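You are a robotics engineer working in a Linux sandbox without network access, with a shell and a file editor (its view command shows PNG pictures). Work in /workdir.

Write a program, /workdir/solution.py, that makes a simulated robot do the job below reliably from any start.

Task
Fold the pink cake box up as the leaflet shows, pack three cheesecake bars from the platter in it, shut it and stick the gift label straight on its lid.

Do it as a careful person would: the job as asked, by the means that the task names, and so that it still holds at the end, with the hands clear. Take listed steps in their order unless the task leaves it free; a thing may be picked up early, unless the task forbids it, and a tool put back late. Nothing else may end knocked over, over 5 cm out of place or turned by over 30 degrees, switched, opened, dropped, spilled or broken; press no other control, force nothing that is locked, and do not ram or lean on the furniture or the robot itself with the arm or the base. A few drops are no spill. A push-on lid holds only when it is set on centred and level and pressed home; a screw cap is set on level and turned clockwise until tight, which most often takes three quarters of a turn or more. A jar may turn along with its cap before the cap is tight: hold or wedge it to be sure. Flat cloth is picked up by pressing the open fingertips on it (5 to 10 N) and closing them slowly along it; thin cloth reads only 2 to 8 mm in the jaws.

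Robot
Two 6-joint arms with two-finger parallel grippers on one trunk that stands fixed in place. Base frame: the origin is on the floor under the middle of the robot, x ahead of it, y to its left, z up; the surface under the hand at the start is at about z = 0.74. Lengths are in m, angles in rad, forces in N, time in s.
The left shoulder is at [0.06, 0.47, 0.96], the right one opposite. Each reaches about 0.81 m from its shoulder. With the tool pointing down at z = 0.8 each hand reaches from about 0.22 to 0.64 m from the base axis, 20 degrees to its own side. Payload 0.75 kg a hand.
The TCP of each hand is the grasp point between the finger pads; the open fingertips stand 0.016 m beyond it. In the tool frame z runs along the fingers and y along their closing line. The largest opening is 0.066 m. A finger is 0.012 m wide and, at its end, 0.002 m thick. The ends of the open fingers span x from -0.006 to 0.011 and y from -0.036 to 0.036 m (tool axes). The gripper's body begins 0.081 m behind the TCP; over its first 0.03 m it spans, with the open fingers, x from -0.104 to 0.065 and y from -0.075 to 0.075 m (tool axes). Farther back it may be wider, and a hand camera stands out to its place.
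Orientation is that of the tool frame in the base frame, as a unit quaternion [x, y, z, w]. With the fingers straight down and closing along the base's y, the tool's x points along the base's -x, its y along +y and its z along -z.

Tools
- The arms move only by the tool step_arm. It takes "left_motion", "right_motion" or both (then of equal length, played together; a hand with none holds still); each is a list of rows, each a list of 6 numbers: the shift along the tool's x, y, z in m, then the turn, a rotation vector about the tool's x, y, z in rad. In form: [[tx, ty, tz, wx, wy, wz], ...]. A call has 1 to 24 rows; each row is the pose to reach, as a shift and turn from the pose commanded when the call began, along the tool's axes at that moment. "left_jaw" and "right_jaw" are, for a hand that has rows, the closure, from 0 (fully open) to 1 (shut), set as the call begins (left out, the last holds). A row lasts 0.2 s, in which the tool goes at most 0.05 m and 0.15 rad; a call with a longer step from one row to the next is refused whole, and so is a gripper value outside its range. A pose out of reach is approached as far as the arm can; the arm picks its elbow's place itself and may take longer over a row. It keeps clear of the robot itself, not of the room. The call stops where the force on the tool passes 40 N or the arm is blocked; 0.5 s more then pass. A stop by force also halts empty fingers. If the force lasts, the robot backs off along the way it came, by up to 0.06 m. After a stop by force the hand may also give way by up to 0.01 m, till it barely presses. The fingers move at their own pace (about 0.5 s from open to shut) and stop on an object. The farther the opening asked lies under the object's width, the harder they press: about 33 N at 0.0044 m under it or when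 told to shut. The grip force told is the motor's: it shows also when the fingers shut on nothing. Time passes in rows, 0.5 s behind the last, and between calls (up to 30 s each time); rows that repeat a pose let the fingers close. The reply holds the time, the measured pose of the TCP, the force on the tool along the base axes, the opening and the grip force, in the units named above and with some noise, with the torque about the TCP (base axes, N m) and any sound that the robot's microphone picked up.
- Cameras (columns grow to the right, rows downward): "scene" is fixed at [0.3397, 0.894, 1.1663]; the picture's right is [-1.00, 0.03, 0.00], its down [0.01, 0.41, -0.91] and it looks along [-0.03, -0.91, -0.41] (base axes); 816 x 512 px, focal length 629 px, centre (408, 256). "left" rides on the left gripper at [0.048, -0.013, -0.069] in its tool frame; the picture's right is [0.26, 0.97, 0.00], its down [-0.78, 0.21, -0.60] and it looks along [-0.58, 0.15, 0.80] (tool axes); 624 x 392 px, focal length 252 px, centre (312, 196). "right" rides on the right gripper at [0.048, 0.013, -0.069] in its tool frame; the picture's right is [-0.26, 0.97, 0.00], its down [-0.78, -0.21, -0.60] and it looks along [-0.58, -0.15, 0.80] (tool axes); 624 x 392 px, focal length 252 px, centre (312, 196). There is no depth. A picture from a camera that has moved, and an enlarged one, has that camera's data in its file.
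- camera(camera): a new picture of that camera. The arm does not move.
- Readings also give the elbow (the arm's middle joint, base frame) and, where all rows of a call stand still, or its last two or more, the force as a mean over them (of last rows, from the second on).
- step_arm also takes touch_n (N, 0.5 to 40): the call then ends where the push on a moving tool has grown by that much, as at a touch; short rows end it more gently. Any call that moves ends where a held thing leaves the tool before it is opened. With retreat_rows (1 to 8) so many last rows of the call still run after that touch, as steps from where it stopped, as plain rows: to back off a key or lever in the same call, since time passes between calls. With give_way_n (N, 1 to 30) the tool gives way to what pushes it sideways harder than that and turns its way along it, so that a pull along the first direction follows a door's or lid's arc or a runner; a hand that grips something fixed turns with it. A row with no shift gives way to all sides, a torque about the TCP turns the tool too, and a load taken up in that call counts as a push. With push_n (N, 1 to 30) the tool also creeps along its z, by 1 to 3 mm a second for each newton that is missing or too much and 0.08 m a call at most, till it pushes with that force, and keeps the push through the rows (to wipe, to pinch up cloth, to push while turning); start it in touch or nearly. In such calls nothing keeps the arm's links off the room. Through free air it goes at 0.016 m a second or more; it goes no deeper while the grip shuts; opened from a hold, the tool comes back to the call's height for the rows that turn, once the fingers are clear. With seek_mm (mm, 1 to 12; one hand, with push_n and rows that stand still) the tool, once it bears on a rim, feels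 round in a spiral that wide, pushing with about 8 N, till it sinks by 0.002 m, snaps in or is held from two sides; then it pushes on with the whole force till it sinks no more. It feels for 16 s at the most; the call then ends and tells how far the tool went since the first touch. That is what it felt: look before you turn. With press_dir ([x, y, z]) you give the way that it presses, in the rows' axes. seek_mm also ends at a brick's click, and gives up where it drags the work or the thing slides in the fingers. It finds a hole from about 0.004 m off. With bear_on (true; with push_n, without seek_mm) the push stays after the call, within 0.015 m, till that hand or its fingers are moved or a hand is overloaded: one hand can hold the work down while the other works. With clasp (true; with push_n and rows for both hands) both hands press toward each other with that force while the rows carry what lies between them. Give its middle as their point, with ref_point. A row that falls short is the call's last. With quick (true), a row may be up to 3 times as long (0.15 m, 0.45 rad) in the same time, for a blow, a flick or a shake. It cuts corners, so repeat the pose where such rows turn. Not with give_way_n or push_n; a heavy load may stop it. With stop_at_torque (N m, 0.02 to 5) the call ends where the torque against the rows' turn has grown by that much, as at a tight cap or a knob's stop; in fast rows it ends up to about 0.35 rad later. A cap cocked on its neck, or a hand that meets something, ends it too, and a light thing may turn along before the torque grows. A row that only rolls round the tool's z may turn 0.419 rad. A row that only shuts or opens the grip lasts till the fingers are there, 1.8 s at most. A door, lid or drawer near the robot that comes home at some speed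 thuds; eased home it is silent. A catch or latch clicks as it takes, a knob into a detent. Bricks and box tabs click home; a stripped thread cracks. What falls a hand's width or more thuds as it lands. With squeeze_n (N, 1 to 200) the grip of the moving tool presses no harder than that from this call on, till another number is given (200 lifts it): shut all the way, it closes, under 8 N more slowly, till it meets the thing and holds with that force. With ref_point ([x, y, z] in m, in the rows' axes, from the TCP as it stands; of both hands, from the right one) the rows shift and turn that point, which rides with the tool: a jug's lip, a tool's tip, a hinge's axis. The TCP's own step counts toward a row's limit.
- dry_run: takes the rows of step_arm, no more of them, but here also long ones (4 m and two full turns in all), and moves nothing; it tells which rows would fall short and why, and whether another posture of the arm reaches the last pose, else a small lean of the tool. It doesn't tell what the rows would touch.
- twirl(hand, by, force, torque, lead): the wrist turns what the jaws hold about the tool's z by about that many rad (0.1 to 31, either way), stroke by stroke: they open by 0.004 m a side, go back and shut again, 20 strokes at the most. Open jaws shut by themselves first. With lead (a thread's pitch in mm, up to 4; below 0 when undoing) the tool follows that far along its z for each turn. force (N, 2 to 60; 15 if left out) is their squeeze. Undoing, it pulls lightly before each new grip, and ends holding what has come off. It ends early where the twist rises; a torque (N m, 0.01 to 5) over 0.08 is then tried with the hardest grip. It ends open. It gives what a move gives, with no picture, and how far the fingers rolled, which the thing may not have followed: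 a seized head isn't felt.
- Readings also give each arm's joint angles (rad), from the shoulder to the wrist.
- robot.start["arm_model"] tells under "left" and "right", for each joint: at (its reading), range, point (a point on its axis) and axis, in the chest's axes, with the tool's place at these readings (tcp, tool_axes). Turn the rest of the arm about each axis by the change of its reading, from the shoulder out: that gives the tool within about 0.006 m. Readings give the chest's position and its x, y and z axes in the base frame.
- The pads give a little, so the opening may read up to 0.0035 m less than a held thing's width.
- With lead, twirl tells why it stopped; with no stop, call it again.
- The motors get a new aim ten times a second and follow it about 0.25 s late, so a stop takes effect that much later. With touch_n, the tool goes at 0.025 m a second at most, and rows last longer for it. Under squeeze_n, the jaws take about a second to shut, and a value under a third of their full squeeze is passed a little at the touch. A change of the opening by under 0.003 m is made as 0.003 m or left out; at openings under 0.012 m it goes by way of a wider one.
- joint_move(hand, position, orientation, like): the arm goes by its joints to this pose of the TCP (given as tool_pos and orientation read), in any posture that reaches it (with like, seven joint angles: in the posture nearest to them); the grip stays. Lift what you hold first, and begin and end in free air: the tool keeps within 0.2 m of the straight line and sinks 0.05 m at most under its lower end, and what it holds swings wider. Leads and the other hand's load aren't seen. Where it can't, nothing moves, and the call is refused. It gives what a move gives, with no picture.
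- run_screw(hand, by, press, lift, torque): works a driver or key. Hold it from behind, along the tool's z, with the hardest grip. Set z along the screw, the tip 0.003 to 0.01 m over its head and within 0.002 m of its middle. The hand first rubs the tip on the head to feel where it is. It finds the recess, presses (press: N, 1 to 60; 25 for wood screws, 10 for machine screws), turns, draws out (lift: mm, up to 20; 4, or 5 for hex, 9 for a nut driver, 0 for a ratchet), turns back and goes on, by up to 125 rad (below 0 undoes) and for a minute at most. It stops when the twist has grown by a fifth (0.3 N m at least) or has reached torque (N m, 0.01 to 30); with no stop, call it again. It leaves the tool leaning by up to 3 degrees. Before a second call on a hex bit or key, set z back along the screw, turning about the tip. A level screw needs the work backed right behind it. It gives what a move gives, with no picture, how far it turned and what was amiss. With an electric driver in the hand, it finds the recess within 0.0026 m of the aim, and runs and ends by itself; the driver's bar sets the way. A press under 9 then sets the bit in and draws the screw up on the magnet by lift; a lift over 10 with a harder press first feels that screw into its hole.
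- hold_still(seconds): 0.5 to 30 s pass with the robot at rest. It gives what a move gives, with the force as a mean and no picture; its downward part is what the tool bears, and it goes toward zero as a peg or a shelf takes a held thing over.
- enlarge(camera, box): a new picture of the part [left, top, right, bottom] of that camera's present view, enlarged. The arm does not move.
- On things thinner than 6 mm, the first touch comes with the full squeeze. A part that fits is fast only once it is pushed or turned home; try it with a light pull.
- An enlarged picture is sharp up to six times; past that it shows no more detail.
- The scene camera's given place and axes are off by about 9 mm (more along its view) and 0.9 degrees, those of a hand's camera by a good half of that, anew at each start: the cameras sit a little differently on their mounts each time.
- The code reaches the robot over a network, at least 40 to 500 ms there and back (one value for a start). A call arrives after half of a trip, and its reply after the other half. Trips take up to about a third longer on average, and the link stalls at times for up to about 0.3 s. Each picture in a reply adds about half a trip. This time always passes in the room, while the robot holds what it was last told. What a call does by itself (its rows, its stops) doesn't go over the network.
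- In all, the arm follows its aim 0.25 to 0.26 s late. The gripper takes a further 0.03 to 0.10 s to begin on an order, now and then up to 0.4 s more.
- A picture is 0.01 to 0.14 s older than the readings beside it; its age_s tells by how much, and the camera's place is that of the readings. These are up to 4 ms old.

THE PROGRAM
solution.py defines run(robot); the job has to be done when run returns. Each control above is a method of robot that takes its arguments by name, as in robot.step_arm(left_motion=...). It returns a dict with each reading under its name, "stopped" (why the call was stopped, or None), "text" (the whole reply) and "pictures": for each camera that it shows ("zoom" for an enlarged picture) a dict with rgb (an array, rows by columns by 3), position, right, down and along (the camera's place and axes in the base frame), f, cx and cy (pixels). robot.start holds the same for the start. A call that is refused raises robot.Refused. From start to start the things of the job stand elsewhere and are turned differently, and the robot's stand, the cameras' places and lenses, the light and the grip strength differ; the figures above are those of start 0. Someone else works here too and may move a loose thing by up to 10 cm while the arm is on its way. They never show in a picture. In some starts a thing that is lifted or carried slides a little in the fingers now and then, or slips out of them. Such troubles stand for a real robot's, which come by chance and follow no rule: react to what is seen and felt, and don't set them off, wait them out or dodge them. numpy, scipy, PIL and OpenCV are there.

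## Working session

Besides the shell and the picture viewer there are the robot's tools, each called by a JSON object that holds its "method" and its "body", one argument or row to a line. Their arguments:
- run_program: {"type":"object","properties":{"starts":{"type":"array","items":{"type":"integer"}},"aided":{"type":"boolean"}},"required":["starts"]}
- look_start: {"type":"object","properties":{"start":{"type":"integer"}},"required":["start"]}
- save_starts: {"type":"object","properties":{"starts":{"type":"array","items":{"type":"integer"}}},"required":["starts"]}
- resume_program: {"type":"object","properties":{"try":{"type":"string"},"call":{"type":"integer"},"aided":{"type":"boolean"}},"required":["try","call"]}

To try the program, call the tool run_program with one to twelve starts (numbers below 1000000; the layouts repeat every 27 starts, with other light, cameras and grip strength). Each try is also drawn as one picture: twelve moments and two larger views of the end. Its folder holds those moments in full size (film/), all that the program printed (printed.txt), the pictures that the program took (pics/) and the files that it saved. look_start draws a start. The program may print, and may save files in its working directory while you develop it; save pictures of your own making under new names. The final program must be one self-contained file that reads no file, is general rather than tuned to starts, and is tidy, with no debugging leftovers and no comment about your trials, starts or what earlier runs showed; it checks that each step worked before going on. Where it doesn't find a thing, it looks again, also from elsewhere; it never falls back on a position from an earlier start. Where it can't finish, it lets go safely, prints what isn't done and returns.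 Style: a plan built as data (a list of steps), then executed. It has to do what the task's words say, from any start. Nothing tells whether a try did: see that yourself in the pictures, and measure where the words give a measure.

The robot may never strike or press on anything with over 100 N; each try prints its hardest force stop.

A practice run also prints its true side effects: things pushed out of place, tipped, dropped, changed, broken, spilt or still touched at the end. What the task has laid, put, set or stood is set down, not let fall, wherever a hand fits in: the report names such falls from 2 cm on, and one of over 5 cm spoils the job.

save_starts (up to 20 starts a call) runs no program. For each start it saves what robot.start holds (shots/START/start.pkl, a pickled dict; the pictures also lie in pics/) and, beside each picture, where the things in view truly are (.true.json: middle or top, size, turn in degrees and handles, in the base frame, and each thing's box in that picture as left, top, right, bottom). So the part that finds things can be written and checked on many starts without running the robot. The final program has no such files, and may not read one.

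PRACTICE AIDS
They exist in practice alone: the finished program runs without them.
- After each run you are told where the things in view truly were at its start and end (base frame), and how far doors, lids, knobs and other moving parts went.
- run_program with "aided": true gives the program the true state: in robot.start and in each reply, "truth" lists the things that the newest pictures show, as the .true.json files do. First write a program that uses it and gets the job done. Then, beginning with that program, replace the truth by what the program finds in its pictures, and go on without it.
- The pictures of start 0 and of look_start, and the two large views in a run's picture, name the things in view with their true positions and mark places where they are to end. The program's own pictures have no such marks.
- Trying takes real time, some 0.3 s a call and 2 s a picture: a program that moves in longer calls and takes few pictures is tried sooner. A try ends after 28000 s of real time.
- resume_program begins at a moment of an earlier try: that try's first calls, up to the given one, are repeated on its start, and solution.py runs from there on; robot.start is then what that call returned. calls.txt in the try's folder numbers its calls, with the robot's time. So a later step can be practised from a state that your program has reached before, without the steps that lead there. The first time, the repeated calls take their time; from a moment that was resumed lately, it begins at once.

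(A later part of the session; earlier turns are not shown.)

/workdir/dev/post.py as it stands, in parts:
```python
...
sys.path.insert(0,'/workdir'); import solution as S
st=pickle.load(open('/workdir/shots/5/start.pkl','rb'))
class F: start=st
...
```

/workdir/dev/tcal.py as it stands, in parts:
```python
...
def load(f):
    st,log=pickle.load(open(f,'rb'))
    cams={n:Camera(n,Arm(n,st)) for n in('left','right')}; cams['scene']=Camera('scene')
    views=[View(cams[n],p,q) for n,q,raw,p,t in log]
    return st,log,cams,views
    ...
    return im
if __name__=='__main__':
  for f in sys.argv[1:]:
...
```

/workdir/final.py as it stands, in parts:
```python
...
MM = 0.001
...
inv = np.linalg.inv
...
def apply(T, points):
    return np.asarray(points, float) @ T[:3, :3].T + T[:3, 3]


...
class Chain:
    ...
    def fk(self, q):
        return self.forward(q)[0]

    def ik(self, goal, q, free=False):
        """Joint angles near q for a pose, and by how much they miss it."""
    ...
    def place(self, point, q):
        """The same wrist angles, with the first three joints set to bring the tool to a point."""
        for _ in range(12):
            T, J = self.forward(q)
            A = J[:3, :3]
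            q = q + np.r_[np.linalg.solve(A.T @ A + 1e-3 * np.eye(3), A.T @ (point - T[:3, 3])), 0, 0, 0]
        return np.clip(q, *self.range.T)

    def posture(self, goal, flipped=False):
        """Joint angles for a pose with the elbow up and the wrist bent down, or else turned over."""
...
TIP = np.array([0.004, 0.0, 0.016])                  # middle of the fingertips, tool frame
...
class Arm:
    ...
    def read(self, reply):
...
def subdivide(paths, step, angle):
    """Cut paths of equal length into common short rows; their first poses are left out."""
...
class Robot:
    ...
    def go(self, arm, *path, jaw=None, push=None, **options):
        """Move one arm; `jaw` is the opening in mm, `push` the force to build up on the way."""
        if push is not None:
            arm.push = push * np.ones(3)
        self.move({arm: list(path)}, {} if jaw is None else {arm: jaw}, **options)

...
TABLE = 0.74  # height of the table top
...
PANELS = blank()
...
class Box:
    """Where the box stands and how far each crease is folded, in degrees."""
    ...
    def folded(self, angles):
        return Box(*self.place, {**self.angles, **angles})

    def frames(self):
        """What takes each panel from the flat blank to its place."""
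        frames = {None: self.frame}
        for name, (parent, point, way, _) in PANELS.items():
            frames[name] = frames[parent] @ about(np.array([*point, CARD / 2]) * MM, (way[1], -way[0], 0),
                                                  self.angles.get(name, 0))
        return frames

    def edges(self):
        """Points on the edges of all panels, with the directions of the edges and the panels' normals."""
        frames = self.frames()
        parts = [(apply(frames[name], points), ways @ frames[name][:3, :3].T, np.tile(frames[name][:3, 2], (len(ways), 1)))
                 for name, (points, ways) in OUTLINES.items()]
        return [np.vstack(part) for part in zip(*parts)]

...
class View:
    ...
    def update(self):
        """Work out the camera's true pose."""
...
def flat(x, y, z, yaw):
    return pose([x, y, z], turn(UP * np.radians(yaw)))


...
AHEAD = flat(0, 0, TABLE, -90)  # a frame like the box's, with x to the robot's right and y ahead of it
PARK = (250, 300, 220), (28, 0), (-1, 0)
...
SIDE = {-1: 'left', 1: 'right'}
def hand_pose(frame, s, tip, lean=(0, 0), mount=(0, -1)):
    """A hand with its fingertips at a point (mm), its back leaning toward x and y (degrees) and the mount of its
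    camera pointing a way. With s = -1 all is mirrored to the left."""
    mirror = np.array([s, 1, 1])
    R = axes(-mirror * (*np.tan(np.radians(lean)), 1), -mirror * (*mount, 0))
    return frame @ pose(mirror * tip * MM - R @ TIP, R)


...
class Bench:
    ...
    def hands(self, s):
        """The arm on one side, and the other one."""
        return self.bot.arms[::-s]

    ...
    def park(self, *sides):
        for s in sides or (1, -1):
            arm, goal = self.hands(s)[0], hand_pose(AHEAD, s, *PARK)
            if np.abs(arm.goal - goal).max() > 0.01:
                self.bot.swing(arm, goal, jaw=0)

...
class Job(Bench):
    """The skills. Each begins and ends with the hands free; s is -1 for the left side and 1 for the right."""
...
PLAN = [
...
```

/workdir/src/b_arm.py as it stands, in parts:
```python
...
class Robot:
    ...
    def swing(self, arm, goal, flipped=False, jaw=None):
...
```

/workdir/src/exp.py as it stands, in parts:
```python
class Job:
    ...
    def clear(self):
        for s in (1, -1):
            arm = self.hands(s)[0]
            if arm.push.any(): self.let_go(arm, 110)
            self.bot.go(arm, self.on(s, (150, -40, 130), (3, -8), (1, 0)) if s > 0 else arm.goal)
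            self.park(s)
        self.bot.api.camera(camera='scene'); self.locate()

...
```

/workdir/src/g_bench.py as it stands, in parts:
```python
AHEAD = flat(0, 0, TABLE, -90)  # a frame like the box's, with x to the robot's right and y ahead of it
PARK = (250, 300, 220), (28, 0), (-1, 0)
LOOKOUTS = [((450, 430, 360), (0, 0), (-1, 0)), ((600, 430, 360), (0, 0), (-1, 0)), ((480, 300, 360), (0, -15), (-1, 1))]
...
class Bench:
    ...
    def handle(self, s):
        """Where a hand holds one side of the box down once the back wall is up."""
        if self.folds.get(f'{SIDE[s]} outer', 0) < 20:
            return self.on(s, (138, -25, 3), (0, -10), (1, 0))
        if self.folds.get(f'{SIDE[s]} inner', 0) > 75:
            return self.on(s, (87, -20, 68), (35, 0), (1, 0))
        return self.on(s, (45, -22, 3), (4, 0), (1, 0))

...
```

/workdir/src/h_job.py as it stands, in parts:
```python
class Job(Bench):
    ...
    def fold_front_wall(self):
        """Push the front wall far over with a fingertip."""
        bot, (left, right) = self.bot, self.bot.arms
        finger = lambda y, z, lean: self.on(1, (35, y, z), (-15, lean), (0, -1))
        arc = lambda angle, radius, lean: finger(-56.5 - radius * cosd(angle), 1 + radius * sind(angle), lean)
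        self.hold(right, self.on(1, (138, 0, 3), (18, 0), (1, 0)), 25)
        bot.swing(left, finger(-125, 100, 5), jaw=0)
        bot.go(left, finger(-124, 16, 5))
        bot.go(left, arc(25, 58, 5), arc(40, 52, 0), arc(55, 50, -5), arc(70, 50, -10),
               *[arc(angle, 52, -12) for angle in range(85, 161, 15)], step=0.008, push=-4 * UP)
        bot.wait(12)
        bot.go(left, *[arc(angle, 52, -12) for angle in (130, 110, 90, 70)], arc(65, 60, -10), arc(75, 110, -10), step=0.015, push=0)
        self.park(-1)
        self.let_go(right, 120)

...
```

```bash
        return straddle(self.on(s, (x, y, z), lean), self.way(-s, 0), width)

    def hold_floor(self, s):
        self.hold(self.hands(s)[0], self.on(s, (45, -22, 3), (4, 0), (1, 0)), 24, high=110)

    def crease_side(self, s):
        """Swing a side wall up by its raised end, then pinch it at its top and bend that over."""
        bot, (arm, other) = self.bot, self.hands(s)
        finger = lambda x, z, width: self.across(s, x, -8, z, (0, 0), width)

        def wall(angle, lean, radius=63.1, beyond=1.5):
            return self.across(s, 93.2 + radius * cosd(angle) + beyond * sind(lean), -8,
                               CARD / 2 + radius * sind(angle) + beyond * cosd(lean), (lean, 0))

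        self.hold_floor(-s)
        if self.box.angles[f'{SIDE[s]} outer'] < 25:
            bot.swing(arm, finger(230, 90, 40), jaw=40)
            bot.settle(arm, finger(230, 8, 40))
            bot.go(arm, *[finger(x, z, 40) for x, z in ((219, 9), (211, 22), (199, 34), (183, 42), (170, 42))], step=0.008)
            bot.go(arm, *[finger(166, 42, 0)] * 5, jaw=0, squeeze_n=200)
            bot.go(arm, *[wall(angle, 0, 70, 40) for angle in range(10, 91, 10)], step=0.012)
            bot.wait(3)
            bot.go(arm, wall(70, 10, 70, 40), wall(55, 15, 70, 40))
            bot.go(arm, arm.goal, arm.goal, jaw=56)
        else:
            bot.swing(arm, wall(48, 15, 70, 90), jaw=56)
        bot.settle(arm, wall(48, 15))
        bot.go(arm, wall(56, 15), wall(65, 15), jaw=20)
        bot.go(arm, *[wall(70, 15)] * 4, jaw=0, squeeze_n=200)
        bot.go(arm, wall(60, 0), wall(55, -10), wall(45, -20), wall(35, -28), wall(27, -28), step=0.008)
        bot.wait(4)
        bot.go(arm, wall(36, -22), wall(44, -15))
        bot.go(arm, arm.goal, arm.goal, jaw=30)
        bot.go(arm, wall(44, -15, beyond=80))
        self.park(s)
        self.let_go(other, 110)

    def latch_side(self, s):
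        """Roll a side wall over the ears between the jaws, squeeze it, and press its tabs into the floor."""
        bot, (arm, other), inward = self.bot, self.hands(s), self.way(-s, 0)
        finger = lambda x, z, lean, width: self.across(s, x, -22, z, (lean, max(0, 8 - lean / 2)), width)
        self.hold_floor(-s)
        bot.swing(arm, finger(240, 110, 30, 64), True, jaw=64)
        bot.settle(arm, finger(205, 56, 33, 64))
        bot.go(arm, finger(150, 46, 33, 64), finger(125, 42, 33, 64), step=0.008, push=2 * inward)
        bot.go(arm, finger(110, 44, 33, 64), step=0.008)
        bot.go(arm, finger(110, 46, 35, 50))
        bot.go(arm, arm.goal, jaw=50)
        for z, lean in ((48, 35), (46, 26), (43, 18), (39, 10)):
            bot.insist(arm, finger(97, z, lean, 50), along=inward, step=0.005)
        for width, z in ((41, 39), (32, 38), (23, 37)):
            bot.go(arm, finger(96, z, 2, width))
            bot.insist(arm, arm.goal, arm.goal, jaw=width, along=inward)
        bot.go(arm, finger(95, 28, 2, 23), push=0, step=0.005)
        bot.go(arm, finger(90.3, 28, 1, 0), jaw=12)
        self.pinch(arm, 6, 11)
        bot.go(arm, arm.goal, arm.goal, jaw=0, squeeze_n=13)
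        for z in (18, 10, 2):
            bot.go(arm, finger(90.3, z, 1, 0), step=0.002)
        bot.go(arm, finger(90.3, self.where(arm)[2], 2, 0))
        bot.go(arm, arm.goal, jaw=30, squeeze_n=200)
        bot.go(arm, raised(arm.goal, 80))
        self.park(s)
        top = self.on(s, (87.5, -8, 67), (3, -8), (1, 0))
        self.hover(arm, top)
        for force in (0, 12, 24):
            bot.go(arm, top, top, push=-force * UP)
        self.let_go(arm, 40)
        self.park(s)
        self.let_go(other, 110)

    def bars_packed(self):
        """How many bars lie in the box, from the red that the hands' cameras see there."""
        spots = apply(self.box.frame, plane(slice(-84, 85, 2), slice(-54, 55, 2), 28) * MM)
        red = np.max([sample(view.red, view.project(spots)) for view in self.views[1:]], axis=0)
        return round(4 * red.sum() / (0.85 * BAR[0] * BAR[1]))

    def pack(self, x):
        """Take the nearest bar by its sides and set it down in the box."""
        bot, left = self.bot, self.bot.left
        grip = lambda bar, z: bar @ pose(np.array([0, -8, z]) * MM, axes((0, sind(10), -cosd(10)), (0, 1, 0))) @ pose(-TIP)
        inside = lambda x, y, z: grip(self.box.frame @ pose(np.array([x, y, 0]) * MM), 10 + z)
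        nearest = lambda bars, point: min(bars, key=lambda bar: norm(bar[:3, 3] - point))
        crosswise = lambda bar: flat(*bar[:3, 3], wrap(yaw_of(bar), 180) - 90)
        if x == 0:
            self.make_way()
        bar = crosswise(nearest(self.seek_bars(self.box, 3 - self.bars_packed()), self.box.frame[:3, 3]))
        bot.swing(left, grip(bar, 90), jaw=66)
        bot.settle(left, grip(bar, 55))
        seen = [patch for patch, _ in red_patches(self.view('left')) if norm(patch[:3, 3] - bar[:3, 3]) < 0.02]
        if not seen:
            raise Trouble('the bar has been moved')
        bot.go(left, grip(bar, 15), step=0.015)
        bot.go(left, *[left.goal] * 4, jaw=0, squeeze_n=4.5)
        self.check_bar()
        bot.go(left, grip(bar, 30), step=0.008)
        self.check_bar()
        bot.go(left, grip(bar, 50), step=0.015)
        bot.swing(left, inside(-170, 0, 45))
        self.check_bar()
        bot.go(left, inside(-150, 0, 80), step=0.02)
        bot.settle(left, inside(x, 2, 80), step=0.02)
        bot.settle(left, inside(x, 3, 35), step=0.015)
        bot.go(left, inside(x, 3, 1), step=0.008)
        bot.go(left, left.goal, left.goal, jaw=46, squeeze_n=200)
        bot.go(left, inside(x, 3, 30), inside(x, -5, 100), step=0.015)

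    def check_bar(self):
        if abs(self.bot.left.width / MM - BAR[1]) > 6:
            raise Trouble('the bar is not in the jaws')

    def make_way(self):
        """Open the jaws between two bars to slide them apart."""
        bot, left = self.bot, self.bot.left
        between = self.on(1, (0, 0, 12), (0, -10))
        self.hover(left, raised(between, 18), 110)
        bot.go(left, between, step=0.008)
        for width in (15, 26, 36):
            bot.go(left, left.goal, left.goal, jaw=width)
        bot.go(left, raised(between, 100))

    def clamp(self, s):
        """Pinch the front wall and bear down on it."""
        bot, arm = self.bot, self.hands(s)[0]
        grip = self.on(s, (52, -56.5, 42), (12, 0), (1, 0))
        bot.swing(arm, raised(grip, 68), jaw=30)
        self.glance(arm)
        bot.settle(arm, raised(grip, 38))
        bot.go(arm, grip, step=0.015)
        self.pinch(arm)
        bot.go(arm, arm.goal, push=-18 * UP)

    def unclamp(self, s):
        bot, arm = self.bot, self.hands(s)[0]
        bot.go(arm, arm.goal, push=0)
        bot.go(arm, arm.goal, jaw=30)
        bot.go(arm, self.on(s, (65, -60, 110), (12, 0), (1, 0)))

    def fold_tuck(self):
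        bot, right = self.bot, self.bot.right
        tuck = lambda angle: self.flap(1, 'tuck', {'tuck': angle}, 60, 264, 20)
        start = self.box.angles['tuck']
        self.clamp(-1)
        bot.swing(right, drawn_back(tuck(start), 110), True, jaw=40)
        bot.settle(right, drawn_back(tuck(start), 50))
        bot.go(right, tuck(start), step=0.015)
        self.pinch(right)
        bot.go(right, *map(tuck, np.linspace(start, 120, 9)))
        bot.go(right, tuck(100), tuck(80), tuck(72))
        bot.go(right, right.goal, jaw=30)
        bot.go(right, drawn_back(tuck(72), 90))
        self.park(1)
        self.unclamp(-1)

    def fold_wing(self, s):
        """Turn a wing as far as the hand can, then squeeze it on against the lid."""
        bot, arm, name, inward = self.bot, self.hands(s)[0], f'{SIDE[s]} wing', self.way(-s, 0)
        wing = lambda angle: self.flap(s, name, {name: angle}, 115, 182, 20)
        astride = lambda x, width, behind: self.flap(s, 'lid', {}, x, 180, 22, width / 2 - behind)
        start = self.box.angles[name]
        self.clamp(-s)
        bot.swing(arm, drawn_back(wing(0), 90), True, jaw=40)
        bot.settle(arm, drawn_back(wing(start), 45))
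        bot.go(arm, wing(start), step=0.015)
        self.pinch(arm)
        bot.go(arm, *map(wing, np.linspace(start, 105, 7)))
        bot.wait(5)
        bot.go(arm, wing(85), wing(63))
        bot.go(arm, arm.goal, jaw=30)
        bot.go(arm, drawn_back(wing(63), 50), drawn_back(wing(25), 70))
        bot.settle(arm, astride(150, 37, 12), jaw=37)
        bot.go(arm, astride(110, 37, 12), astride(82, 37, 12), step=0.01, push=3 * inward)
        bot.insist(arm, astride(66, 37, 12), along=inward, step=0.01, within=2)
        bot.insist(arm, astride(52, 37, 10), along=inward, step=0.01, within=2)
        bot.go(arm, *[astride(50, 22, 3)] * 6, jaw=0, squeeze_n=9, push=0)
        bot.go(arm, astride(50, 30, 4), jaw=30, squeeze_n=200)
        bot.go(arm, astride(56, 40, 5), jaw=42)
        bot.go(arm, astride(70, 44, 5), astride(100, 44, 5), astride(150, 44, 5), step=0.008)
        self.park(s)
        self.unclamp(-s)

    def shut(self):
        """Bring the lid down between two fingers, the front one keeping the tuck bent, and press it home."""
        bot, (left, right), width = self.bot, self.bot.arms, 39
        finger = lambda y, z, lean: straddle(self.on(1, (35, y, z), (15, lean), (-1, 0)), self.way(0, 1), width)

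        def on_tuck(lid, lean):
            frame = Box(0, 0, 0, {'back': 90, 'lid': lid, 'tuck': 117}).frames()['tuck']
            return finger(*(apply(frame, [0, 264 * MM, 0]) - TABLE * UP)[1:] / MM, lean)

        self.hold(left, self.handle(-1), 18)
        y = apply(inv(self.box.frame) @ self.box.frames()['lid'], [0, 229.1 * MM, CARD / 2 * MM])[1] / MM - 27
        bot.swing(right, finger(y, 250, 0), jaw=width)
        bot.settle(right, finger(y, 212, 0))
        bot.go(right, finger(y - 2, 175, 0), on_tuck(0, 0), step=0.008, push=-5 * UP)
        for lid in (12, 22, 32):
            bot.go(right, on_tuck(lid, 0), step=0.006, push=self.way(0, -2) - 4 * UP)
        for lid in (44, 54, 62, 68, 73):
            bot.go(right, on_tuck(lid, 32 - lid), step=0.006, push=self.way(0, -1) - 2 * UP)
        _, y, z = apply(inv(self.box.frame) @ straddle(right.pose, self.way(0, 1), width), TIP) / MM
        rear = lambda y, z, lean: finger(y - width * cosd(lean), z + width * sind(lean), lean)
        bot.go(right, rear(y, z - 2, -25), rear(y, z - 4, -10), rear(y - 2, z - 5, 0), push=-4 * UP)
        bot.go(right, finger(-58, z - 6, 0), jaw=60)
        bot.go(right, finger(-62, 66, 0), step=0.005)
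        bot.go(right, right.goal, right.goal, push=-12 * UP)
        self.let_go(right, 50)
        self.park(1)
        self.let_go(left)

    def stick_label(self):
        """Peel the label off its feeder by its free end, lay it on the lid and press it on."""
        bot, (left, right) = self.bot, self.bot.arms
        grip = lambda label, y, z, down: label @ pose(np.array([0, y, z]) * MM, axes((0, cosd(down), -sind(down)), (1, 0, 0))) @ pose(-TIP)
        label = self.seek_label()
        bot.swing(right, raised(drawn_back(grip(label, -33, 0, 45), 40), 60), jaw=28)
        bot.settle(right, drawn_back(grip(label, -33, 0, 45), 25))
        bot.settle(right, grip(label, -33, 0, 45), step=0.01)
        bot.go(right, *[right.goal] * 4, jaw=0, squeeze_n=200)
        bot.go(right, grip(label, -31, 15, 40), grip(label, -28, 35, 30), grip(label, -28, 65, 30), step=0.005)
        bot.go(right, grip(label, -28, 100, 30), step=0.01)
        goal = self.box.frame @ pose(np.array([20, 0, 66]) * MM)
        bot.go(right, grip(goal, -25, 100, 25), step=0.02)
        bot.settle(right, grip(goal, -22, 55, 25))
        bot.go(right, grip(goal, -22, 38, 25), grip(goal, -27, 22, 28), grip(goal, -30, 9, 35), step=0.004)
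        self.hold(left, self.on(1, (15, 20, 68), (-30, 0), (-1, 0)), 10)
        bot.go(right, right.goal, right.goal, jaw=12)
        bot.go(right, grip(goal, -45, 6, 35), grip(goal, -62, 6, 35), step=0.004, push=self.way(0, -3))
        bot.go(right, grip(goal, -62, 60, 40), push=0)
        self.park(1)
        self.let_go(left, 12)
        for y in (37, 7, -7, -22, -37):
            spot = self.on(1, (20, y, 66), (-10, 0), (-1, 0))
            bot.go(left, raised(spot, 12), spot, step=0.008)
            bot.go(left, spot, push=-6 * UP)
            bot.go(left, raised(spot, 12), push=0)
        bot.go(left, raised(left.goal, 70))
        self.labelled = True
EOF
cat > src/i_plan.py <<'EOF'


# Where a step wants the box: at best, and from and to (x, y, yaw); and points near it (mm) that the hands pass.
Need = namedtuple('Need', 'best low high hands')
FRONT_FREE = Need((0.42, 0, -90), (0.28, -0.06, -100), (0.42, 0.08, -60), [(32, -168, 80), (84, -168, 80), (135, -110, 80)])
SIDE_FREE = {s: Need((0.36, 0, -90), (0.29, -0.06, -105), (0.40, 0.08, -75), [(s * 262, -35, 40), (s * 262, 15, 40), (s * 275, -35, 80), (s * 275, 15, 80), (s * 215, 70, 80)]) for s in SIDE}
SEESAW = Need((0.35, 0, -90), (0.31, -0.04, -98), (0.365, 0.06, -82), [(-200, 100, 40), (-250, 150, 60)])
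EARS = {s: Need((0.34, 0, -90), (0.33, -0.03, -96), (0.36, 0.05, -84), [(s * 215, 0, 40), (s * 310, 60, 40), (s * 215, 120, 40)]) for s in SIDE}
UPRIGHT = Need((0.345, 0, -90), (0.33, -0.03, -96), (0.37, 0.05, -84), [(0, 0, 0)])
SHUT = Need((0.41, 0, -90), (0.39, -0.04, -100), (0.43, 0.05, -80), [(0, 0, 0)])

# A step is done when the creases have at least these angles, or when its own test says so.
Step = namedtuple('Step', 'title skill args need expected done')


def folding(title, skill, args, need, expected, **least):
    return Step(title, skill, args, need, expected,
                lambda job: all(job.box.angles[name.replace('_', ' ')] >= angle for name, angle in least.items()))


def side_steps(s):
    n = SIDE[s]
    return [folding(f'crease the {n} wall', Job.crease_side, (s,), SIDE_FREE[s]._replace(low=UPRIGHT.low, high=UPRIGHT.high, best=UPRIGHT.best),
                    {f'{n} outer': 43, f'{n} top': 42, f'{n} inner': 22}, **{f'{n}_outer': 30, f'{n}_top': 20}),
            folding(f'latch the {n} wall', Job.latch_side, (s,), UPRIGHT,
                    {f'{n} outer': 90, f'{n} top': 89, f'{n} inner': 91, f'{n} front ear': 90, f'{n} back ear': 90}, **{f'{n}_outer': 80})]


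PLAN = [
    Step('find the blank', Job.survey, (), None, {}, lambda job: job.box is not None),
    folding('raise the front wall', Job.rock_front, (), FRONT_FREE, {'front': 27}, front=18),
    folding('raise the front wall more', Job.rock_front, (), FRONT_FREE, {'front': 46}, front=38),
    *[folding(f'raise the {n} end', Job.rock_side, (s,), SIDE_FREE[s], {f'{n} inner': 22}, **{f'{n}_inner': 15}) for s, n in SIDE.items()],
    folding('fold the back wall', Job.fold_back_wall, (), SEESAW, {'back': 89, 'left back ear': -10, 'right back ear': -20}, back=80),
    *[folding(f'fold the {n} back ear', Job.fold_back_ear, (s,), EARS[s], {f'{n} back ear': 81}, **{f'{n}_back_ear': 65}) for s, n in SIDE.items()],
    folding('fold the front wall', Job.fold_front_wall, (), UPRIGHT, {'front': 89, 'left front ear': -16, 'right front ear': -16}, front=78),
    *[folding(f'fold the {n} front ear', Job.fold_front_ear, (s,), UPRIGHT, {f'{n} front ear': 78}, **{f'{n}_front_ear': 62}) for s, n in SIDE.items()],
    *side_steps(-1),
    *side_steps(1),
    *[Step(f'pack bar {count}', Job.pack, (x,), UPRIGHT, {}, lambda job, count=count: job.bars_packed() >= count)
      for count, x in enumerate((-28, 28, 0), 1)],
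    folding('fold the tuck', Job.fold_tuck, (), UPRIGHT, {'tuck': 59}, tuck=45),
    *[folding(f'fold the {SIDE[s]} wing', Job.fold_wing, (s,), UPRIGHT, {f'{SIDE[s]} wing': 83}, **{f'{SIDE[s]}_wing': 70}) for s in (1, -1)],
    folding('shut the lid', Job.shut, (), UPRIGHT, {'lid': 90, 'tuck': 90, 'left wing': 90, 'right wing': 90}, lid=84),
    Step('stick the label on', Job.stick_label, (), SHUT, {}, lambda job: hasattr(job, 'labelled')),
]
TRIES = 4


def carry_out(job, step):
    """Try a step till its result is seen, and tell whether it was."""
    for _ in range(TRIES):
        if step.done(job):
            break
        try:
            if step.need:
                job.bring(step.need)
            step.skill(job, *step.args)
        except (Trouble, job.bot.api.Refused) as trouble:
            print(f'{step.title}: {trouble}')
            job.withdraw()
        try:
            if job.box:
                job.look(step.expected)
        except (Trouble, job.bot.api.Refused) as trouble:
            print(f'{step.title}: {trouble}')
    return step.done(job)


def run(robot):
    job = Job(robot)
    for number, step in enumerate(PLAN):
        if not carry_out(job, step):
            print('Not done:', ', '.join(step.title for step in PLAN[number:]))
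            return
    print('The box is folded, packed, shut and labelled.')
EOF
python3 - <<'EOF'
import re
p='/workdir/src/a_kin.py'; s=open(p).read()
s=s.replace("import re\n","import re\nfrom collections import namedtuple\n").replace("from scipy.optimize import least_squares\n","from scipy.ndimage import gaussian_filter1d, minimum_filter\n")
open(p,'w').write(s)
p='/workdir/src/b_arm.py'; s=open(p).read()
old=s[s.index("        here = arm.q_goal + arm.offset\n        path = "):]
new='''        here, ends = arm.q_goal + arm.offset, np.array([arm.goal[:3, 3], goal[:3, 3]])
        shares = np.linspace(0, 1, 3 + int(np.abs(q - here).max() / 0.5))
        if here[4] * q[4] > 0:
            path = [arm.chain.fk(arm.chain.place((1 - t, t) @ ends, here + t * (q - here))) for t in shares[1:-1]]
            return self.go(arm, *path, goal, jaw=jaw)
        stages = [arm.chain.place(ends[ends[:, 2].argmax()], here + t * (q - here)) for t in shares]
        self.go(arm, arm.chain.fk(stages[0]))
        for stage in stages[1:]:
            self.sync(arm, stage - arm.offset)
        self.go(arm, goal, jaw=jaw)
'''
s=s.replace(old,new).replace('''"""Go straight to a pose, turning the wrist the way that its ranges allow."""''','''"""Go straight to a pose, turning the wrist the way that its ranges allow; it turns over at the higher end."""''')
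open(p,'w').write(s)
EOF
cat > mk.sh <<'EOF'
cd /workdir && cat src/[a-i]_*.py > final.py && if [ "$1" = final ]; then cp final.py solution.py; else cat final.py src/dev.py > solution.py; fi && python3 -c "import solution"
EOF
cat src/[a-i]_*.py > final.py; python3 -c "import final"; wc final.py
```

```text
 1488  9045 72913 final.py
```

```bash
cd /workdir; cat > chk.py <<'EOF'
"""rehearsal of the plan with a perfect robot: reach, singularities, collisions"""
import pickle,numpy as np,sys,final as S
from final import *
st=pickle.load(open('shots/5/start.pkl','rb'))
SRC=open('final.py').read().split('\n')
class Api:
    start=st; Refused=KeyError
def line():
    f=sys._getframe(2)
    while f.f_code.co_name in ('go','swing','settle','move','insist','sync','pinch','<lambda>'): f=f.f_back
    return f.f_code.co_name+': '+SRC[f.f_lineno-1].strip()[:60]
def inswing():
    f=sys._getframe(1)
    while f:
        if f.f_code.co_name=='swing': return True
        f=f.f_back
    return False
BOXES={'rail':((-22,-75,-85),(26,75,-62)),'cam':((45,-28,-90),(78,28,-62)),'mount':((-104,-21,-120),(-30,21,-85)),'body':((-35,-35,-200),(35,35,-85)),'fing':((-25,-30,-62),(25,30,-25))}
def corners(lo,hi,n=2): return np.stack(np.meshgrid(*[np.linspace(a,b,n) for a,b in zip(lo,hi)]),-1).reshape(-1,3)*MM
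HP=np.vstack([corners(*b) for b in BOXES.values()]); HP3=np.vstack([corners(*b,4) for b in BOXES.values()])
def fingers(w): return np.array([(x,s*(w/2+y),z) for x,y,z in((0,2,16),(-15,15,-14),(15,15,-14),(-25,28,-44),(25,28,-44)) for s in(-1,1)])*MM
def surface(box):
    out=[];fr=box.frames()
    for n,p in PANELS.items():
        o=np.array(p[3],np.float32); g=[(x,y,1.4) for x in np.arange(o[:,0].min(),o[:,0].max()+1,9) for y in np.arange(o[:,1].min(),o[:,1].max()+1,9) if cv2.pointPolygonTest(o,(x,y),False)>=0]
        out.append(apply(fr[n],np.array(g)*MM))
    return np.vstack(out+[box.edges()[0]])
def inside(T,pts,pad,w=None):
    l=apply(inv(T),pts)/MM; r=[n for n,(lo,hi) in BOXES.items() if ((l>np.array(lo)-pad)&(l<np.array(hi)+pad)).all(1).any()]
    if w is not None and ((np.abs(l[:,0])<10+pad)&(np.abs(np.abs(l[:,1])-w/2-4)<4+pad)&(l[:,2]>-30)&(l[:,2]<16+pad)).any(): r.append('tips')
    return r
def rehearse(place,steps,bar=(0.45,0.33,25),label=(0.53,-0.33,-100),full=True,verbose=False):
    job=Job(Api()); bot=job.bot; issues={}; swept={}; cur=[None]; surf=[None,None]; clock=[0,0]
    def flag(*k): issues.setdefault(cur[0],{}).setdefault(k[:3],k[3:])
    def check(a,T,q):
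        P=apply(T,np.vstack([HP,fingers(a.width/MM)])); h=P[:,2]-TABLE
        if h[:len(HP)-8].min()<0.012: flag('LOW',a.name,line(),h.min().round(3))
        low=P[(h<0.10)&(h>0.02),0]
        if len(low) and low.min()<0.165: flag('SLAB',a.name,line(),low.min().round(3))
        w=apply(T,[0,0,-0.2])
        if w[0]<0.14 and abs(w[1])<0.15: flag('TRUNK',a.name,line(),w.round(3))
        swept.setdefault(cur[0],[]).append(apply(inv(job.box.frame),P[h<0.11])/MM)
        if full:
            o=bot.left if a is bot.right else bot.right
            r=inside(o.goal,apply(T,HP3),6)
            if r: flag('HANDS',a.name,line(),r)
            if inswing():
                for k in (0,1):
                    r=inside(T,surf[k],6,a.width/MM)
                    if r: flag('BOX%d'%k,a.name,line(),r)
    def move(paths,jaws={},step=0.03,learn=False,**o):
        n=len(list(subdivide({a:[a.goal,*p] for a,p in paths.items()},step,0.13).values())[0]); clock[0]+=0.2*n+0.8; clock[1]+=1
        paths=subdivide({a:[a.goal,*p] for a,p in paths.items()},0.03,0.13)
        for a,p in paths.items():
            if a in jaws: a.width=max(jaws[a],2)*MM if o.get('squeeze_n') not in(12,4.5) else {12:0.06,4.5:0.039}[o['squeeze_n']]
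            q=a.q_goal
            for T in p:
                q0=q; q,e=a.chain.ik(T,q)
                if e>0.002: flag('UNREACH',a.name,line(),apply(T,TIP).round(3),round(e,3),q.round(2)); q=a.chain.posture(p[-1],q[4]<0)[0]; break
                if abs(q[4])<0.2 and not inswing() or np.abs(q-q0).max()>0.6: flag('SINGULAR',a.name,line(),q.round(2))
                if q[2]>2.85: flag('STRETCH',a.name,line(),q.round(2))
                check(a,T,q)
            a.q=a.q_goal=q; a.raw=a.goal=a.command=p[-1]; a.force=-a.push
    def sync(a,q=None):
        a.synced=True
        if q is not None: a.q=a.q_goal=q; a.raw=a.goal=a.command=a.chain.fk(q); check(a,a.goal,q); clock[0]+=1.5; clock[1]+=1
    def wait(s): clock[0]+=s
    bot.move=move; bot.sync=sync; bot.wait=wait
    job.glance=lambda a:None; job.pinch=lambda a,*k:bot.go(a,*[a.goal]*5,jaw=0); job.view=lambda n:None; job.bars_packed=lambda:0
    B=flat(bar[0],bar[1],TABLE,bar[2]); S.find_bars=lambda v:[B]*1; S.red_patches=lambda v:[(B,0)]; S.find_label=lambda v:flat(label[0],label[1],0.815,label[2])
    job.box=Box(*place); surf[:]=[np.zeros((1,3))]*2
    for s in SIDE:
        a=job.hands(s)[0]; sync(a,a.chain.posture(hand_pose(AHEAD,s,*PARK))[0])
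    issues.clear()
    for i,step in enumerate(PLAN):
        after=job.box.folded(step.expected)
        if i in steps:
            cur[0]=i; t0=list(clock)
            if place[0] is not None and full: surf[:]=surface(job.box),surface(after)
            try: step.skill(job,*step.args); job.park()
            except Trouble as e:
                flag('TROUBLE','',str(e))
                for s in SIDE:
                    a=job.hands(s)[0]; a.push=np.zeros(3); sync(a,a.chain.posture(hand_pose(AHEAD,s,*PARK))[0])
            if verbose:
                print(i,step.title,'%.0f s %d calls'%(clock[0]-t0[0],clock[1]-t0[1]))
                for k,v in issues.get(i,{}).items(): print('    ',*k,*v)
        job.box=after; job.folds.update(step.expected)
    return issues,swept
if __name__=='__main__':
    if sys.argv[1]=='all':
        for i,step in enumerate(PLAN):
            if i and (len(sys.argv)<3 or str(i) in sys.argv[2:]): rehearse((min(step.need.best[0],0.36) if i<3 else step.need.best[0],0,-90),[i],verbose=True)
    elif sys.argv[1]=='at':
        rehearse(tuple(map(float,sys.argv[2:5])),list(map(int,sys.argv[5:])),verbose=True)
    else:
        for i in map(int,sys.argv[2:]):
            print(i,PLAN[i].title,'  rows X, groups yaw -105 -97 -90 -83 -75, columns Y -.06..+.09')
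            for X in (0.30,0.32,0.34,0.36,0.38,0.40):
                print(X,' '.join(''.join((lambda r:'.' if not r else sorted({'UNREACH':'U','TROUBLE':'U','SLAB':'b','SINGULAR':'s','STRETCH':'x','LOW':'l','TRUNK':'t'}[k[0]] for k in r))[0])(rehearse((X,Y,yaw),[i],full=False)[0].get(i)) for Y in (-0.06,-0.01,0.04,0.09)) for yaw in(-105,-97,-90,-83,-75)),flush=True)
EOF
time python3 chk.py all
```

```text
  File "/workdir/chk.py", line 100
    print(X,' '.join(''.join((lambda r:'.' if not r else sorted({'UNREACH':'U','TROUBLE':'U','SLAB':'b','SINGULAR':'s','STRETCH':'x','LOW':'l','TRUNK':'t'}[k[0]] for k in r))[0])(rehearse((X,Y,yaw),[i],full=False)[0].get(i)) for Y in (-0.06,-0.01,0.04,0.09)) for yaw in(-105,-97,-90,-83,-75)),flush=True)
                                                                                                                                                                                                                                                                                                               ^
SyntaxError: unmatched ')'

real	0m0.063s
user	0m0.043s
sys	0m0.020s
```

```bash
cd /workdir; python3 - <<'EOF'
s=open('chk.py').read()
i=s.index("                print(X,' '.join")
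s=s[:i]+'''                row=[]
                for yaw in(-105,-97,-90,-83,-75):
                    g=''
                    for Y in (-0.06,-0.01,0.04,0.09):
                        r=rehearse((X,Y,yaw),[i],full=False)[0].get(i)
                        g+='.' if not r else sorted({'UNREACH':'U','TROUBLE':'U','SLAB':'b','SINGULAR':'s','STRETCH':'x','LOW':'l','TRUNK':'t'}[k[0]] for k in r)[0]
                    row.append(g)
                print('%.2f'%X,*row,flush=True)
'''
open('chk.py','w').write(s)
EOF
time python3 chk.py all
```

```text
1 raise the front wall 23 s 12 calls
2 raise the front wall more 23 s 12 calls
3 raise the left end 25 s 12 calls
4 raise the right end 25 s 12 calls
5 fold the back wall 89 s 43 calls
6 fold the left back ear 65 s 30 calls
     HANDS left fold_back_ear: bot.go(arm, *map(ear, np.linspace(max(self.box.angles[f'{SID ['cam']
7 fold the right back ear 65 s 30 calls
     HANDS right fold_back_ear: bot.go(arm, *map(ear, np.linspace(max(self.box.angles[f'{SID ['cam']
8 fold the front wall 50 s 12 calls
     HANDS left fold_front_wall: bot.go(left, arc(25, 58, 5), arc(40, 52, 0), arc(55, 50, -5) ['cam']
9 fold the left front ear 49 s 16 calls
10 fold the right front ear 49 s 16 calls
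11 crease the left wall 58 s 22 calls
     BOX0 right hover: self.bot.swing(arm, raised(spot, max(high - height, 45)), ja ['rail']
     BOX1 right hover: self.bot.swing(arm, raised(spot, max(high - height, 45)), ja ['rail']
     BOX0 right park: self.bot.swing(arm, goal, jaw=0) ['rail']
     BOX1 right park: self.bot.swing(arm, goal, jaw=0) ['rail']
12 latch the left wall 101 s 60 calls
     BOX0 right hover: self.bot.swing(arm, raised(spot, max(high - height, 45)), ja ['rail']
     BOX1 right hover: self.bot.swing(arm, raised(spot, max(high - height, 45)), ja ['rail']
     HANDS left latch_side: bot.go(arm, finger(96, z, 2, width)) ['cam']
     HANDS left latch_side: bot.insist(arm, arm.goal, arm.goal, jaw=width, along=inward) ['cam']
     HANDS left latch_side: bot.go(arm, finger(95, 28, 2, 23), push=0, step=0.005) ['cam']
     HANDS left latch_side: bot.go(arm, finger(90.3, 28, 1, 0), jaw=12) ['cam']
     HANDS left latch_side: self.pinch(arm, 6, 11) ['cam']
     HANDS left latch_side: bot.go(arm, arm.goal, arm.goal, jaw=0, squeeze_n=13) ['cam']
     HANDS left latch_side: bot.go(arm, finger(90.3, z, 1, 0), step=0.002) ['cam']
     HANDS left latch_side: bot.go(arm, finger(90.3, self.where(arm)[2], 2, 0)) ['cam']
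     HANDS left latch_side: bot.go(arm, arm.goal, jaw=30, squeeze_n=200) ['cam']
     HANDS left latch_side: bot.go(arm, raised(arm.goal, 80)) ['cam']
     BOX0 left park: self.bot.swing(arm, goal, jaw=0) ['cam', 'tips']
     BOX1 left park: self.bot.swing(arm, goal, jaw=0) ['cam']
     BOX0 left hover: self.bot.swing(arm, raised(spot, max(high - height, 45)), ja ['rail']
     BOX1 left hover: self.bot.swing(arm, raised(spot, max(high - height, 45)), ja ['rail']
     BOX0 right park: self.bot.swing(arm, goal, jaw=0) ['rail']
     BOX1 right park: self.bot.swing(arm, goal, jaw=0) ['rail']
13 crease the right wall 58 s 22 calls
     BOX0 left hover: self.bot.swing(arm, raised(spot, max(high - height, 45)), ja ['rail']
     BOX1 left hover: self.bot.swing(arm, raised(spot, max(high - height, 45)), ja ['rail']
     BOX0 left park: self.bot.swing(arm, goal, jaw=0) ['rail']
     BOX1 left park: self.bot.swing(arm, goal, jaw=0) ['rail']
14 latch the right wall 101 s 60 calls
     BOX0 left hover: self.bot.swing(arm, raised(spot, max(high - height, 45)), ja ['rail']
     BOX1 left hover: self.bot.swing(arm, raised(spot, max(high - height, 45)), ja ['rail']
     HANDS right latch_side: bot.go(arm, finger(96, z, 2, width)) ['cam']
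     HANDS right latch_side: bot.insist(arm, arm.goal, arm.goal, jaw=width, along=inward) ['cam']
     HANDS right latch_side: bot.go(arm, finger(95, 28, 2, 23), push=0, step=0.005) ['cam']
     HANDS right latch_side: bot.go(arm, finger(90.3, 28, 1, 0), jaw=12) ['cam']
     HANDS right latch_side: self.pinch(arm, 6, 11) ['cam']
     HANDS right latch_side: bot.go(arm, arm.goal, arm.goal, jaw=0, squeeze_n=13) ['cam']
     HANDS right latch_side: bot.go(arm, finger(90.3, z, 1, 0), step=0.002) ['cam']
     HANDS right latch_side: bot.go(arm, finger(90.3, self.where(arm)[2], 2, 0)) ['cam']
     HANDS right latch_side: bot.go(arm, arm.goal, jaw=30, squeeze_n=200) ['cam']
     HANDS right latch_side: bot.go(arm, raised(arm.goal, 80)) ['cam']
     BOX0 right park: self.bot.swing(arm, goal, jaw=0) ['cam', 'tips']
     BOX1 right park: self.bot.swing(arm, goal, jaw=0) ['cam']
     BOX0 right hover: self.bot.swing(arm, raised(spot, max(high - height, 45)), ja ['rail']
     BOX1 right hover: self.bot.swing(arm, raised(spot, max(high - height, 45)), ja ['rail']
     BOX0 left park: self.bot.swing(arm, goal, jaw=0) ['rail']
     BOX1 left park: self.bot.swing(arm, goal, jaw=0) ['rail']
15 pack bar 1 35 s 17 calls
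16 pack bar 2 35 s 17 calls
     BOX0 left park: self.bot.swing(arm, goal, jaw=0) ['cam']
     BOX1 left park: self.bot.swing(arm, goal, jaw=0) ['cam']
17 pack bar 3 48 s 24 calls
     BOX0 left hover: self.bot.swing(arm, raised(spot, max(high - height, 45)), ja ['cam']
     BOX1 left hover: self.bot.swing(arm, raised(spot, max(high - height, 45)), ja ['cam']
     BOX0 left seek_bars: self.bot.swing(self.bot.left, hand_pose(AHEAD, -1, *place),  ['cam']
     BOX1 left seek_bars: self.bot.swing(self.bot.left, hand_pose(AHEAD, -1, *place),  ['cam']
     BOX0 left park: self.bot.swing(arm, goal, jaw=0) ['cam']
     BOX1 left park: self.bot.swing(arm, goal, jaw=0) ['cam']
18 fold the tuck 60 s 32 calls
     BOX1 left clamp: bot.swing(arm, raised(grip, 68), jaw=30) ['rail']
     BOX1 left park: self.bot.swing(arm, goal, jaw=0) ['rail']
19 fold the right wing 78 s 40 calls
     BOX0 left clamp: bot.swing(arm, raised(grip, 68), jaw=30) ['rail']
     BOX1 left clamp: bot.swing(arm, raised(grip, 68), jaw=30) ['rail']
     HANDS right fold_wing: bot.go(arm, *map(wing, np.linspace(start, 105, 7))) ['cam']
     HANDS right fold_wing: bot.go(arm, wing(85), wing(63)) ['cam']
     BOX0 left park: self.bot.swing(arm, goal, jaw=0) ['rail']
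     BOX1 left park: self.bot.swing(arm, goal, jaw=0) ['rail']
20 fold the left wing 78 s 40 calls
     BOX0 right clamp: bot.swing(arm, raised(grip, 68), jaw=30) ['rail']
     BOX1 right clamp: bot.swing(arm, raised(grip, 68), jaw=30) ['rail']
     HANDS left fold_wing: bot.go(arm, *map(wing, np.linspace(start, 105, 7))) ['cam']
     HANDS left fold_wing: bot.go(arm, wing(85), wing(63)) ['cam']
     BOX0 right park: self.bot.swing(arm, goal, jaw=0) ['rail']
     BOX1 right park: self.bot.swing(arm, goal, jaw=0) ['rail']
21 shut the lid 48 s 25 calls
     BOX0 right park: self.bot.swing(arm, goal, jaw=0) ['rail']
22 stick the label on 70 s 37 calls
     HANDS left hover: self.bot.settle(arm, raised(spot, 12)) ['rail']
real	0m25.211s
user	0m24.975s
sys	0m0.165s
```

```bash
cd /workdir; python3 - <<'EOF'
def sub(p,*pairs):
    s=open(p).read()
    for a,b in pairs:
        assert a in s,(p,a); s=s.replace(a,b)
    open(p,'w').write(s)
p='src/b_arm.py'; s=open(p).read()
old=s[s.index("        here, ends = "):]
new='''        here, high = arm.q_goal + arm.offset, max(arm.goal[:3, 3], goal[:3, 3], key=lambda point: point[2])
        shares = np.linspace(0, 1, 3 + int(np.abs(q - here).max() / 0.5))
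        stages = [arm.chain.place(high, here + t * (q - here)) for t in shares]
        if here[4] * q[4] < 0:
            self.go(arm, arm.chain.fk(stages[0]))
            for stage in stages[1:]:
                self.sync(arm, stage - arm.offset)
        turns = here[4] * q[4] > 0 and np.abs(q - here).max() > 0.9
        self.go(arm, *map(arm.chain.fk, stages if turns else []), goal, jaw=jaw, step=0.04)
'''
sub(p,(old,new),('''turning the wrist the way that its ranges allow; it turns over at the higher end."""''','''with any large turn of the wrist made at the higher end, as its ranges allow."""'''))
sub('src/g_bench.py',("PARK = (250, 300, 220)","PARK = (250, 285, 220)"),("(138, -25, 3)","(145, -25, 3)"),("(45, -22, 3)","(50, -22, 3)"))
sub('src/h_job.py',("(138, 0, 3)","(145, 0, 3)"),("(45, -22, 3)","(50, -22, 3)"),("bot.swing(left, inside(-170, 0, 45))","bot.go(left, inside(-170, 0, 45))"),("(52, -56.5, 42), (12, 0)","(52, -56.5, 42), (14, 0)"),("(65, -60, 110), (12, 0)","(65, -60, 110), (14, 0)"))
sub('chk.py',("apply(T,HP3),6)","apply(T,HP3),0)"),("r=inside(T,surf[k],6,","r=inside(T,surf[k],2,"))
EOF
cat > dev/sub.py <<'EOF'
def sub(p,*pairs):
    p='/workdir/'+p; s=open(p).read()
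    for a,b in pairs:
        assert a in s,(p,a); s=s.replace(a,b)
    open(p,'w').write(s)
EOF
cat src/[a-i]_*.py > final.py; time python3 chk.py all | cut -c1-150
```

```text
1 raise the front wall 23 s 12 calls
2 raise the front wall more 23 s 12 calls
3 raise the left end 26 s 12 calls
4 raise the right end 26 s 12 calls
5 fold the back wall 87 s 43 calls
6 fold the left back ear 66 s 30 calls
7 fold the right back ear 66 s 30 calls
8 fold the front wall 51 s 12 calls
9 fold the left front ear 49 s 16 calls
10 fold the right front ear 49 s 16 calls
11 crease the left wall 61 s 22 calls
12 latch the left wall 107 s 60 calls
     HANDS left latch_side: bot.go(arm, finger(95, 28, 2, 23), push=0, step=0.005) ['cam']
     HANDS left latch_side: bot.go(arm, finger(90.3, 28, 1, 0), jaw=12) ['cam']
     HANDS left latch_side: self.pinch(arm, 6, 11) ['cam']
     HANDS left latch_side: bot.go(arm, arm.goal, arm.goal, jaw=0, squeeze_n=13) ['cam']
     HANDS left latch_side: bot.go(arm, finger(90.3, z, 1, 0), step=0.002) ['cam']
     HANDS left latch_side: bot.go(arm, finger(90.3, self.where(arm)[2], 2, 0)) ['cam']
     HANDS left latch_side: bot.go(arm, arm.goal, jaw=30, squeeze_n=200) ['cam']
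     BOX0 left park: self.bot.swing(arm, goal, jaw=0) ['tips']
13 crease the right wall 61 s 22 calls
14 latch the right wall 107 s 60 calls
     HANDS right latch_side: bot.go(arm, finger(95, 28, 2, 23), push=0, step=0.005) ['cam']
     HANDS right latch_side: bot.go(arm, finger(90.3, 28, 1, 0), jaw=12) ['cam']
     HANDS right latch_side: self.pinch(arm, 6, 11) ['cam']
     HANDS right latch_side: bot.go(arm, arm.goal, arm.goal, jaw=0, squeeze_n=13) ['cam']
     HANDS right latch_side: bot.go(arm, finger(90.3, z, 1, 0), step=0.002) ['cam']
     HANDS right latch_side: bot.go(arm, finger(90.3, self.where(arm)[2], 2, 0)) ['cam']
     HANDS right latch_side: bot.go(arm, arm.goal, jaw=30, squeeze_n=200) ['cam']
     BOX0 right park: self.bot.swing(arm, goal, jaw=0) ['tips']
15 pack bar 1 39 s 17 calls
16 pack bar 2 41 s 17 calls
17 pack bar 3 58 s 24 calls
     BOX0 left hover: self.bot.swing(arm, raised(spot, max(high - height, 45)), ja ['cam']
     BOX1 left hover: self.bot.swing(arm, raised(spot, max(high - height, 45)), ja ['cam']
     UNREACH left seek_bars: self.bot.swing(self.bot.left, hand_pose(AHEAD, -1, *place),  [0.141 0.229 0.856] 0.013 [ 1.07 -0.35  2.71  0.54  0.43 -3.
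18 fold the tuck 62 s 32 calls
     BOX1 left clamp: bot.swing(arm, raised(grip, 68), jaw=30) ['rail']
     STRETCH right park: self.bot.swing(arm, goal, jaw=0) [ 0.34 -0.17  2.88 -0.77 -1.17 -0.99]
19 fold the right wing 80 s 40 calls
     BOX0 left clamp: bot.swing(arm, raised(grip, 68), jaw=30) ['rail']
     BOX1 left clamp: bot.swing(arm, raised(grip, 68), jaw=30) ['rail']
     HANDS right fold_wing: bot.go(arm, *map(wing, np.linspace(start, 105, 7))) ['cam']
     HANDS right fold_wing: bot.go(arm, wing(85), wing(63)) ['cam']
20 fold the left wing 80 s 40 calls
     BOX0 right clamp: bot.swing(arm, raised(grip, 68), jaw=30) ['rail']
     BOX1 right clamp: bot.swing(arm, raised(grip, 68), jaw=30) ['rail']
     HANDS left fold_wing: bot.go(arm, *map(wing, np.linspace(start, 105, 7))) ['cam']
     HANDS left fold_wing: bot.go(arm, wing(85), wing(63)) ['cam']
21 shut the lid 51 s 25 calls
22 stick the label on 79 s 37 calls
real	0m29.445s
user	0m29.294s
sys	0m0.183s
```

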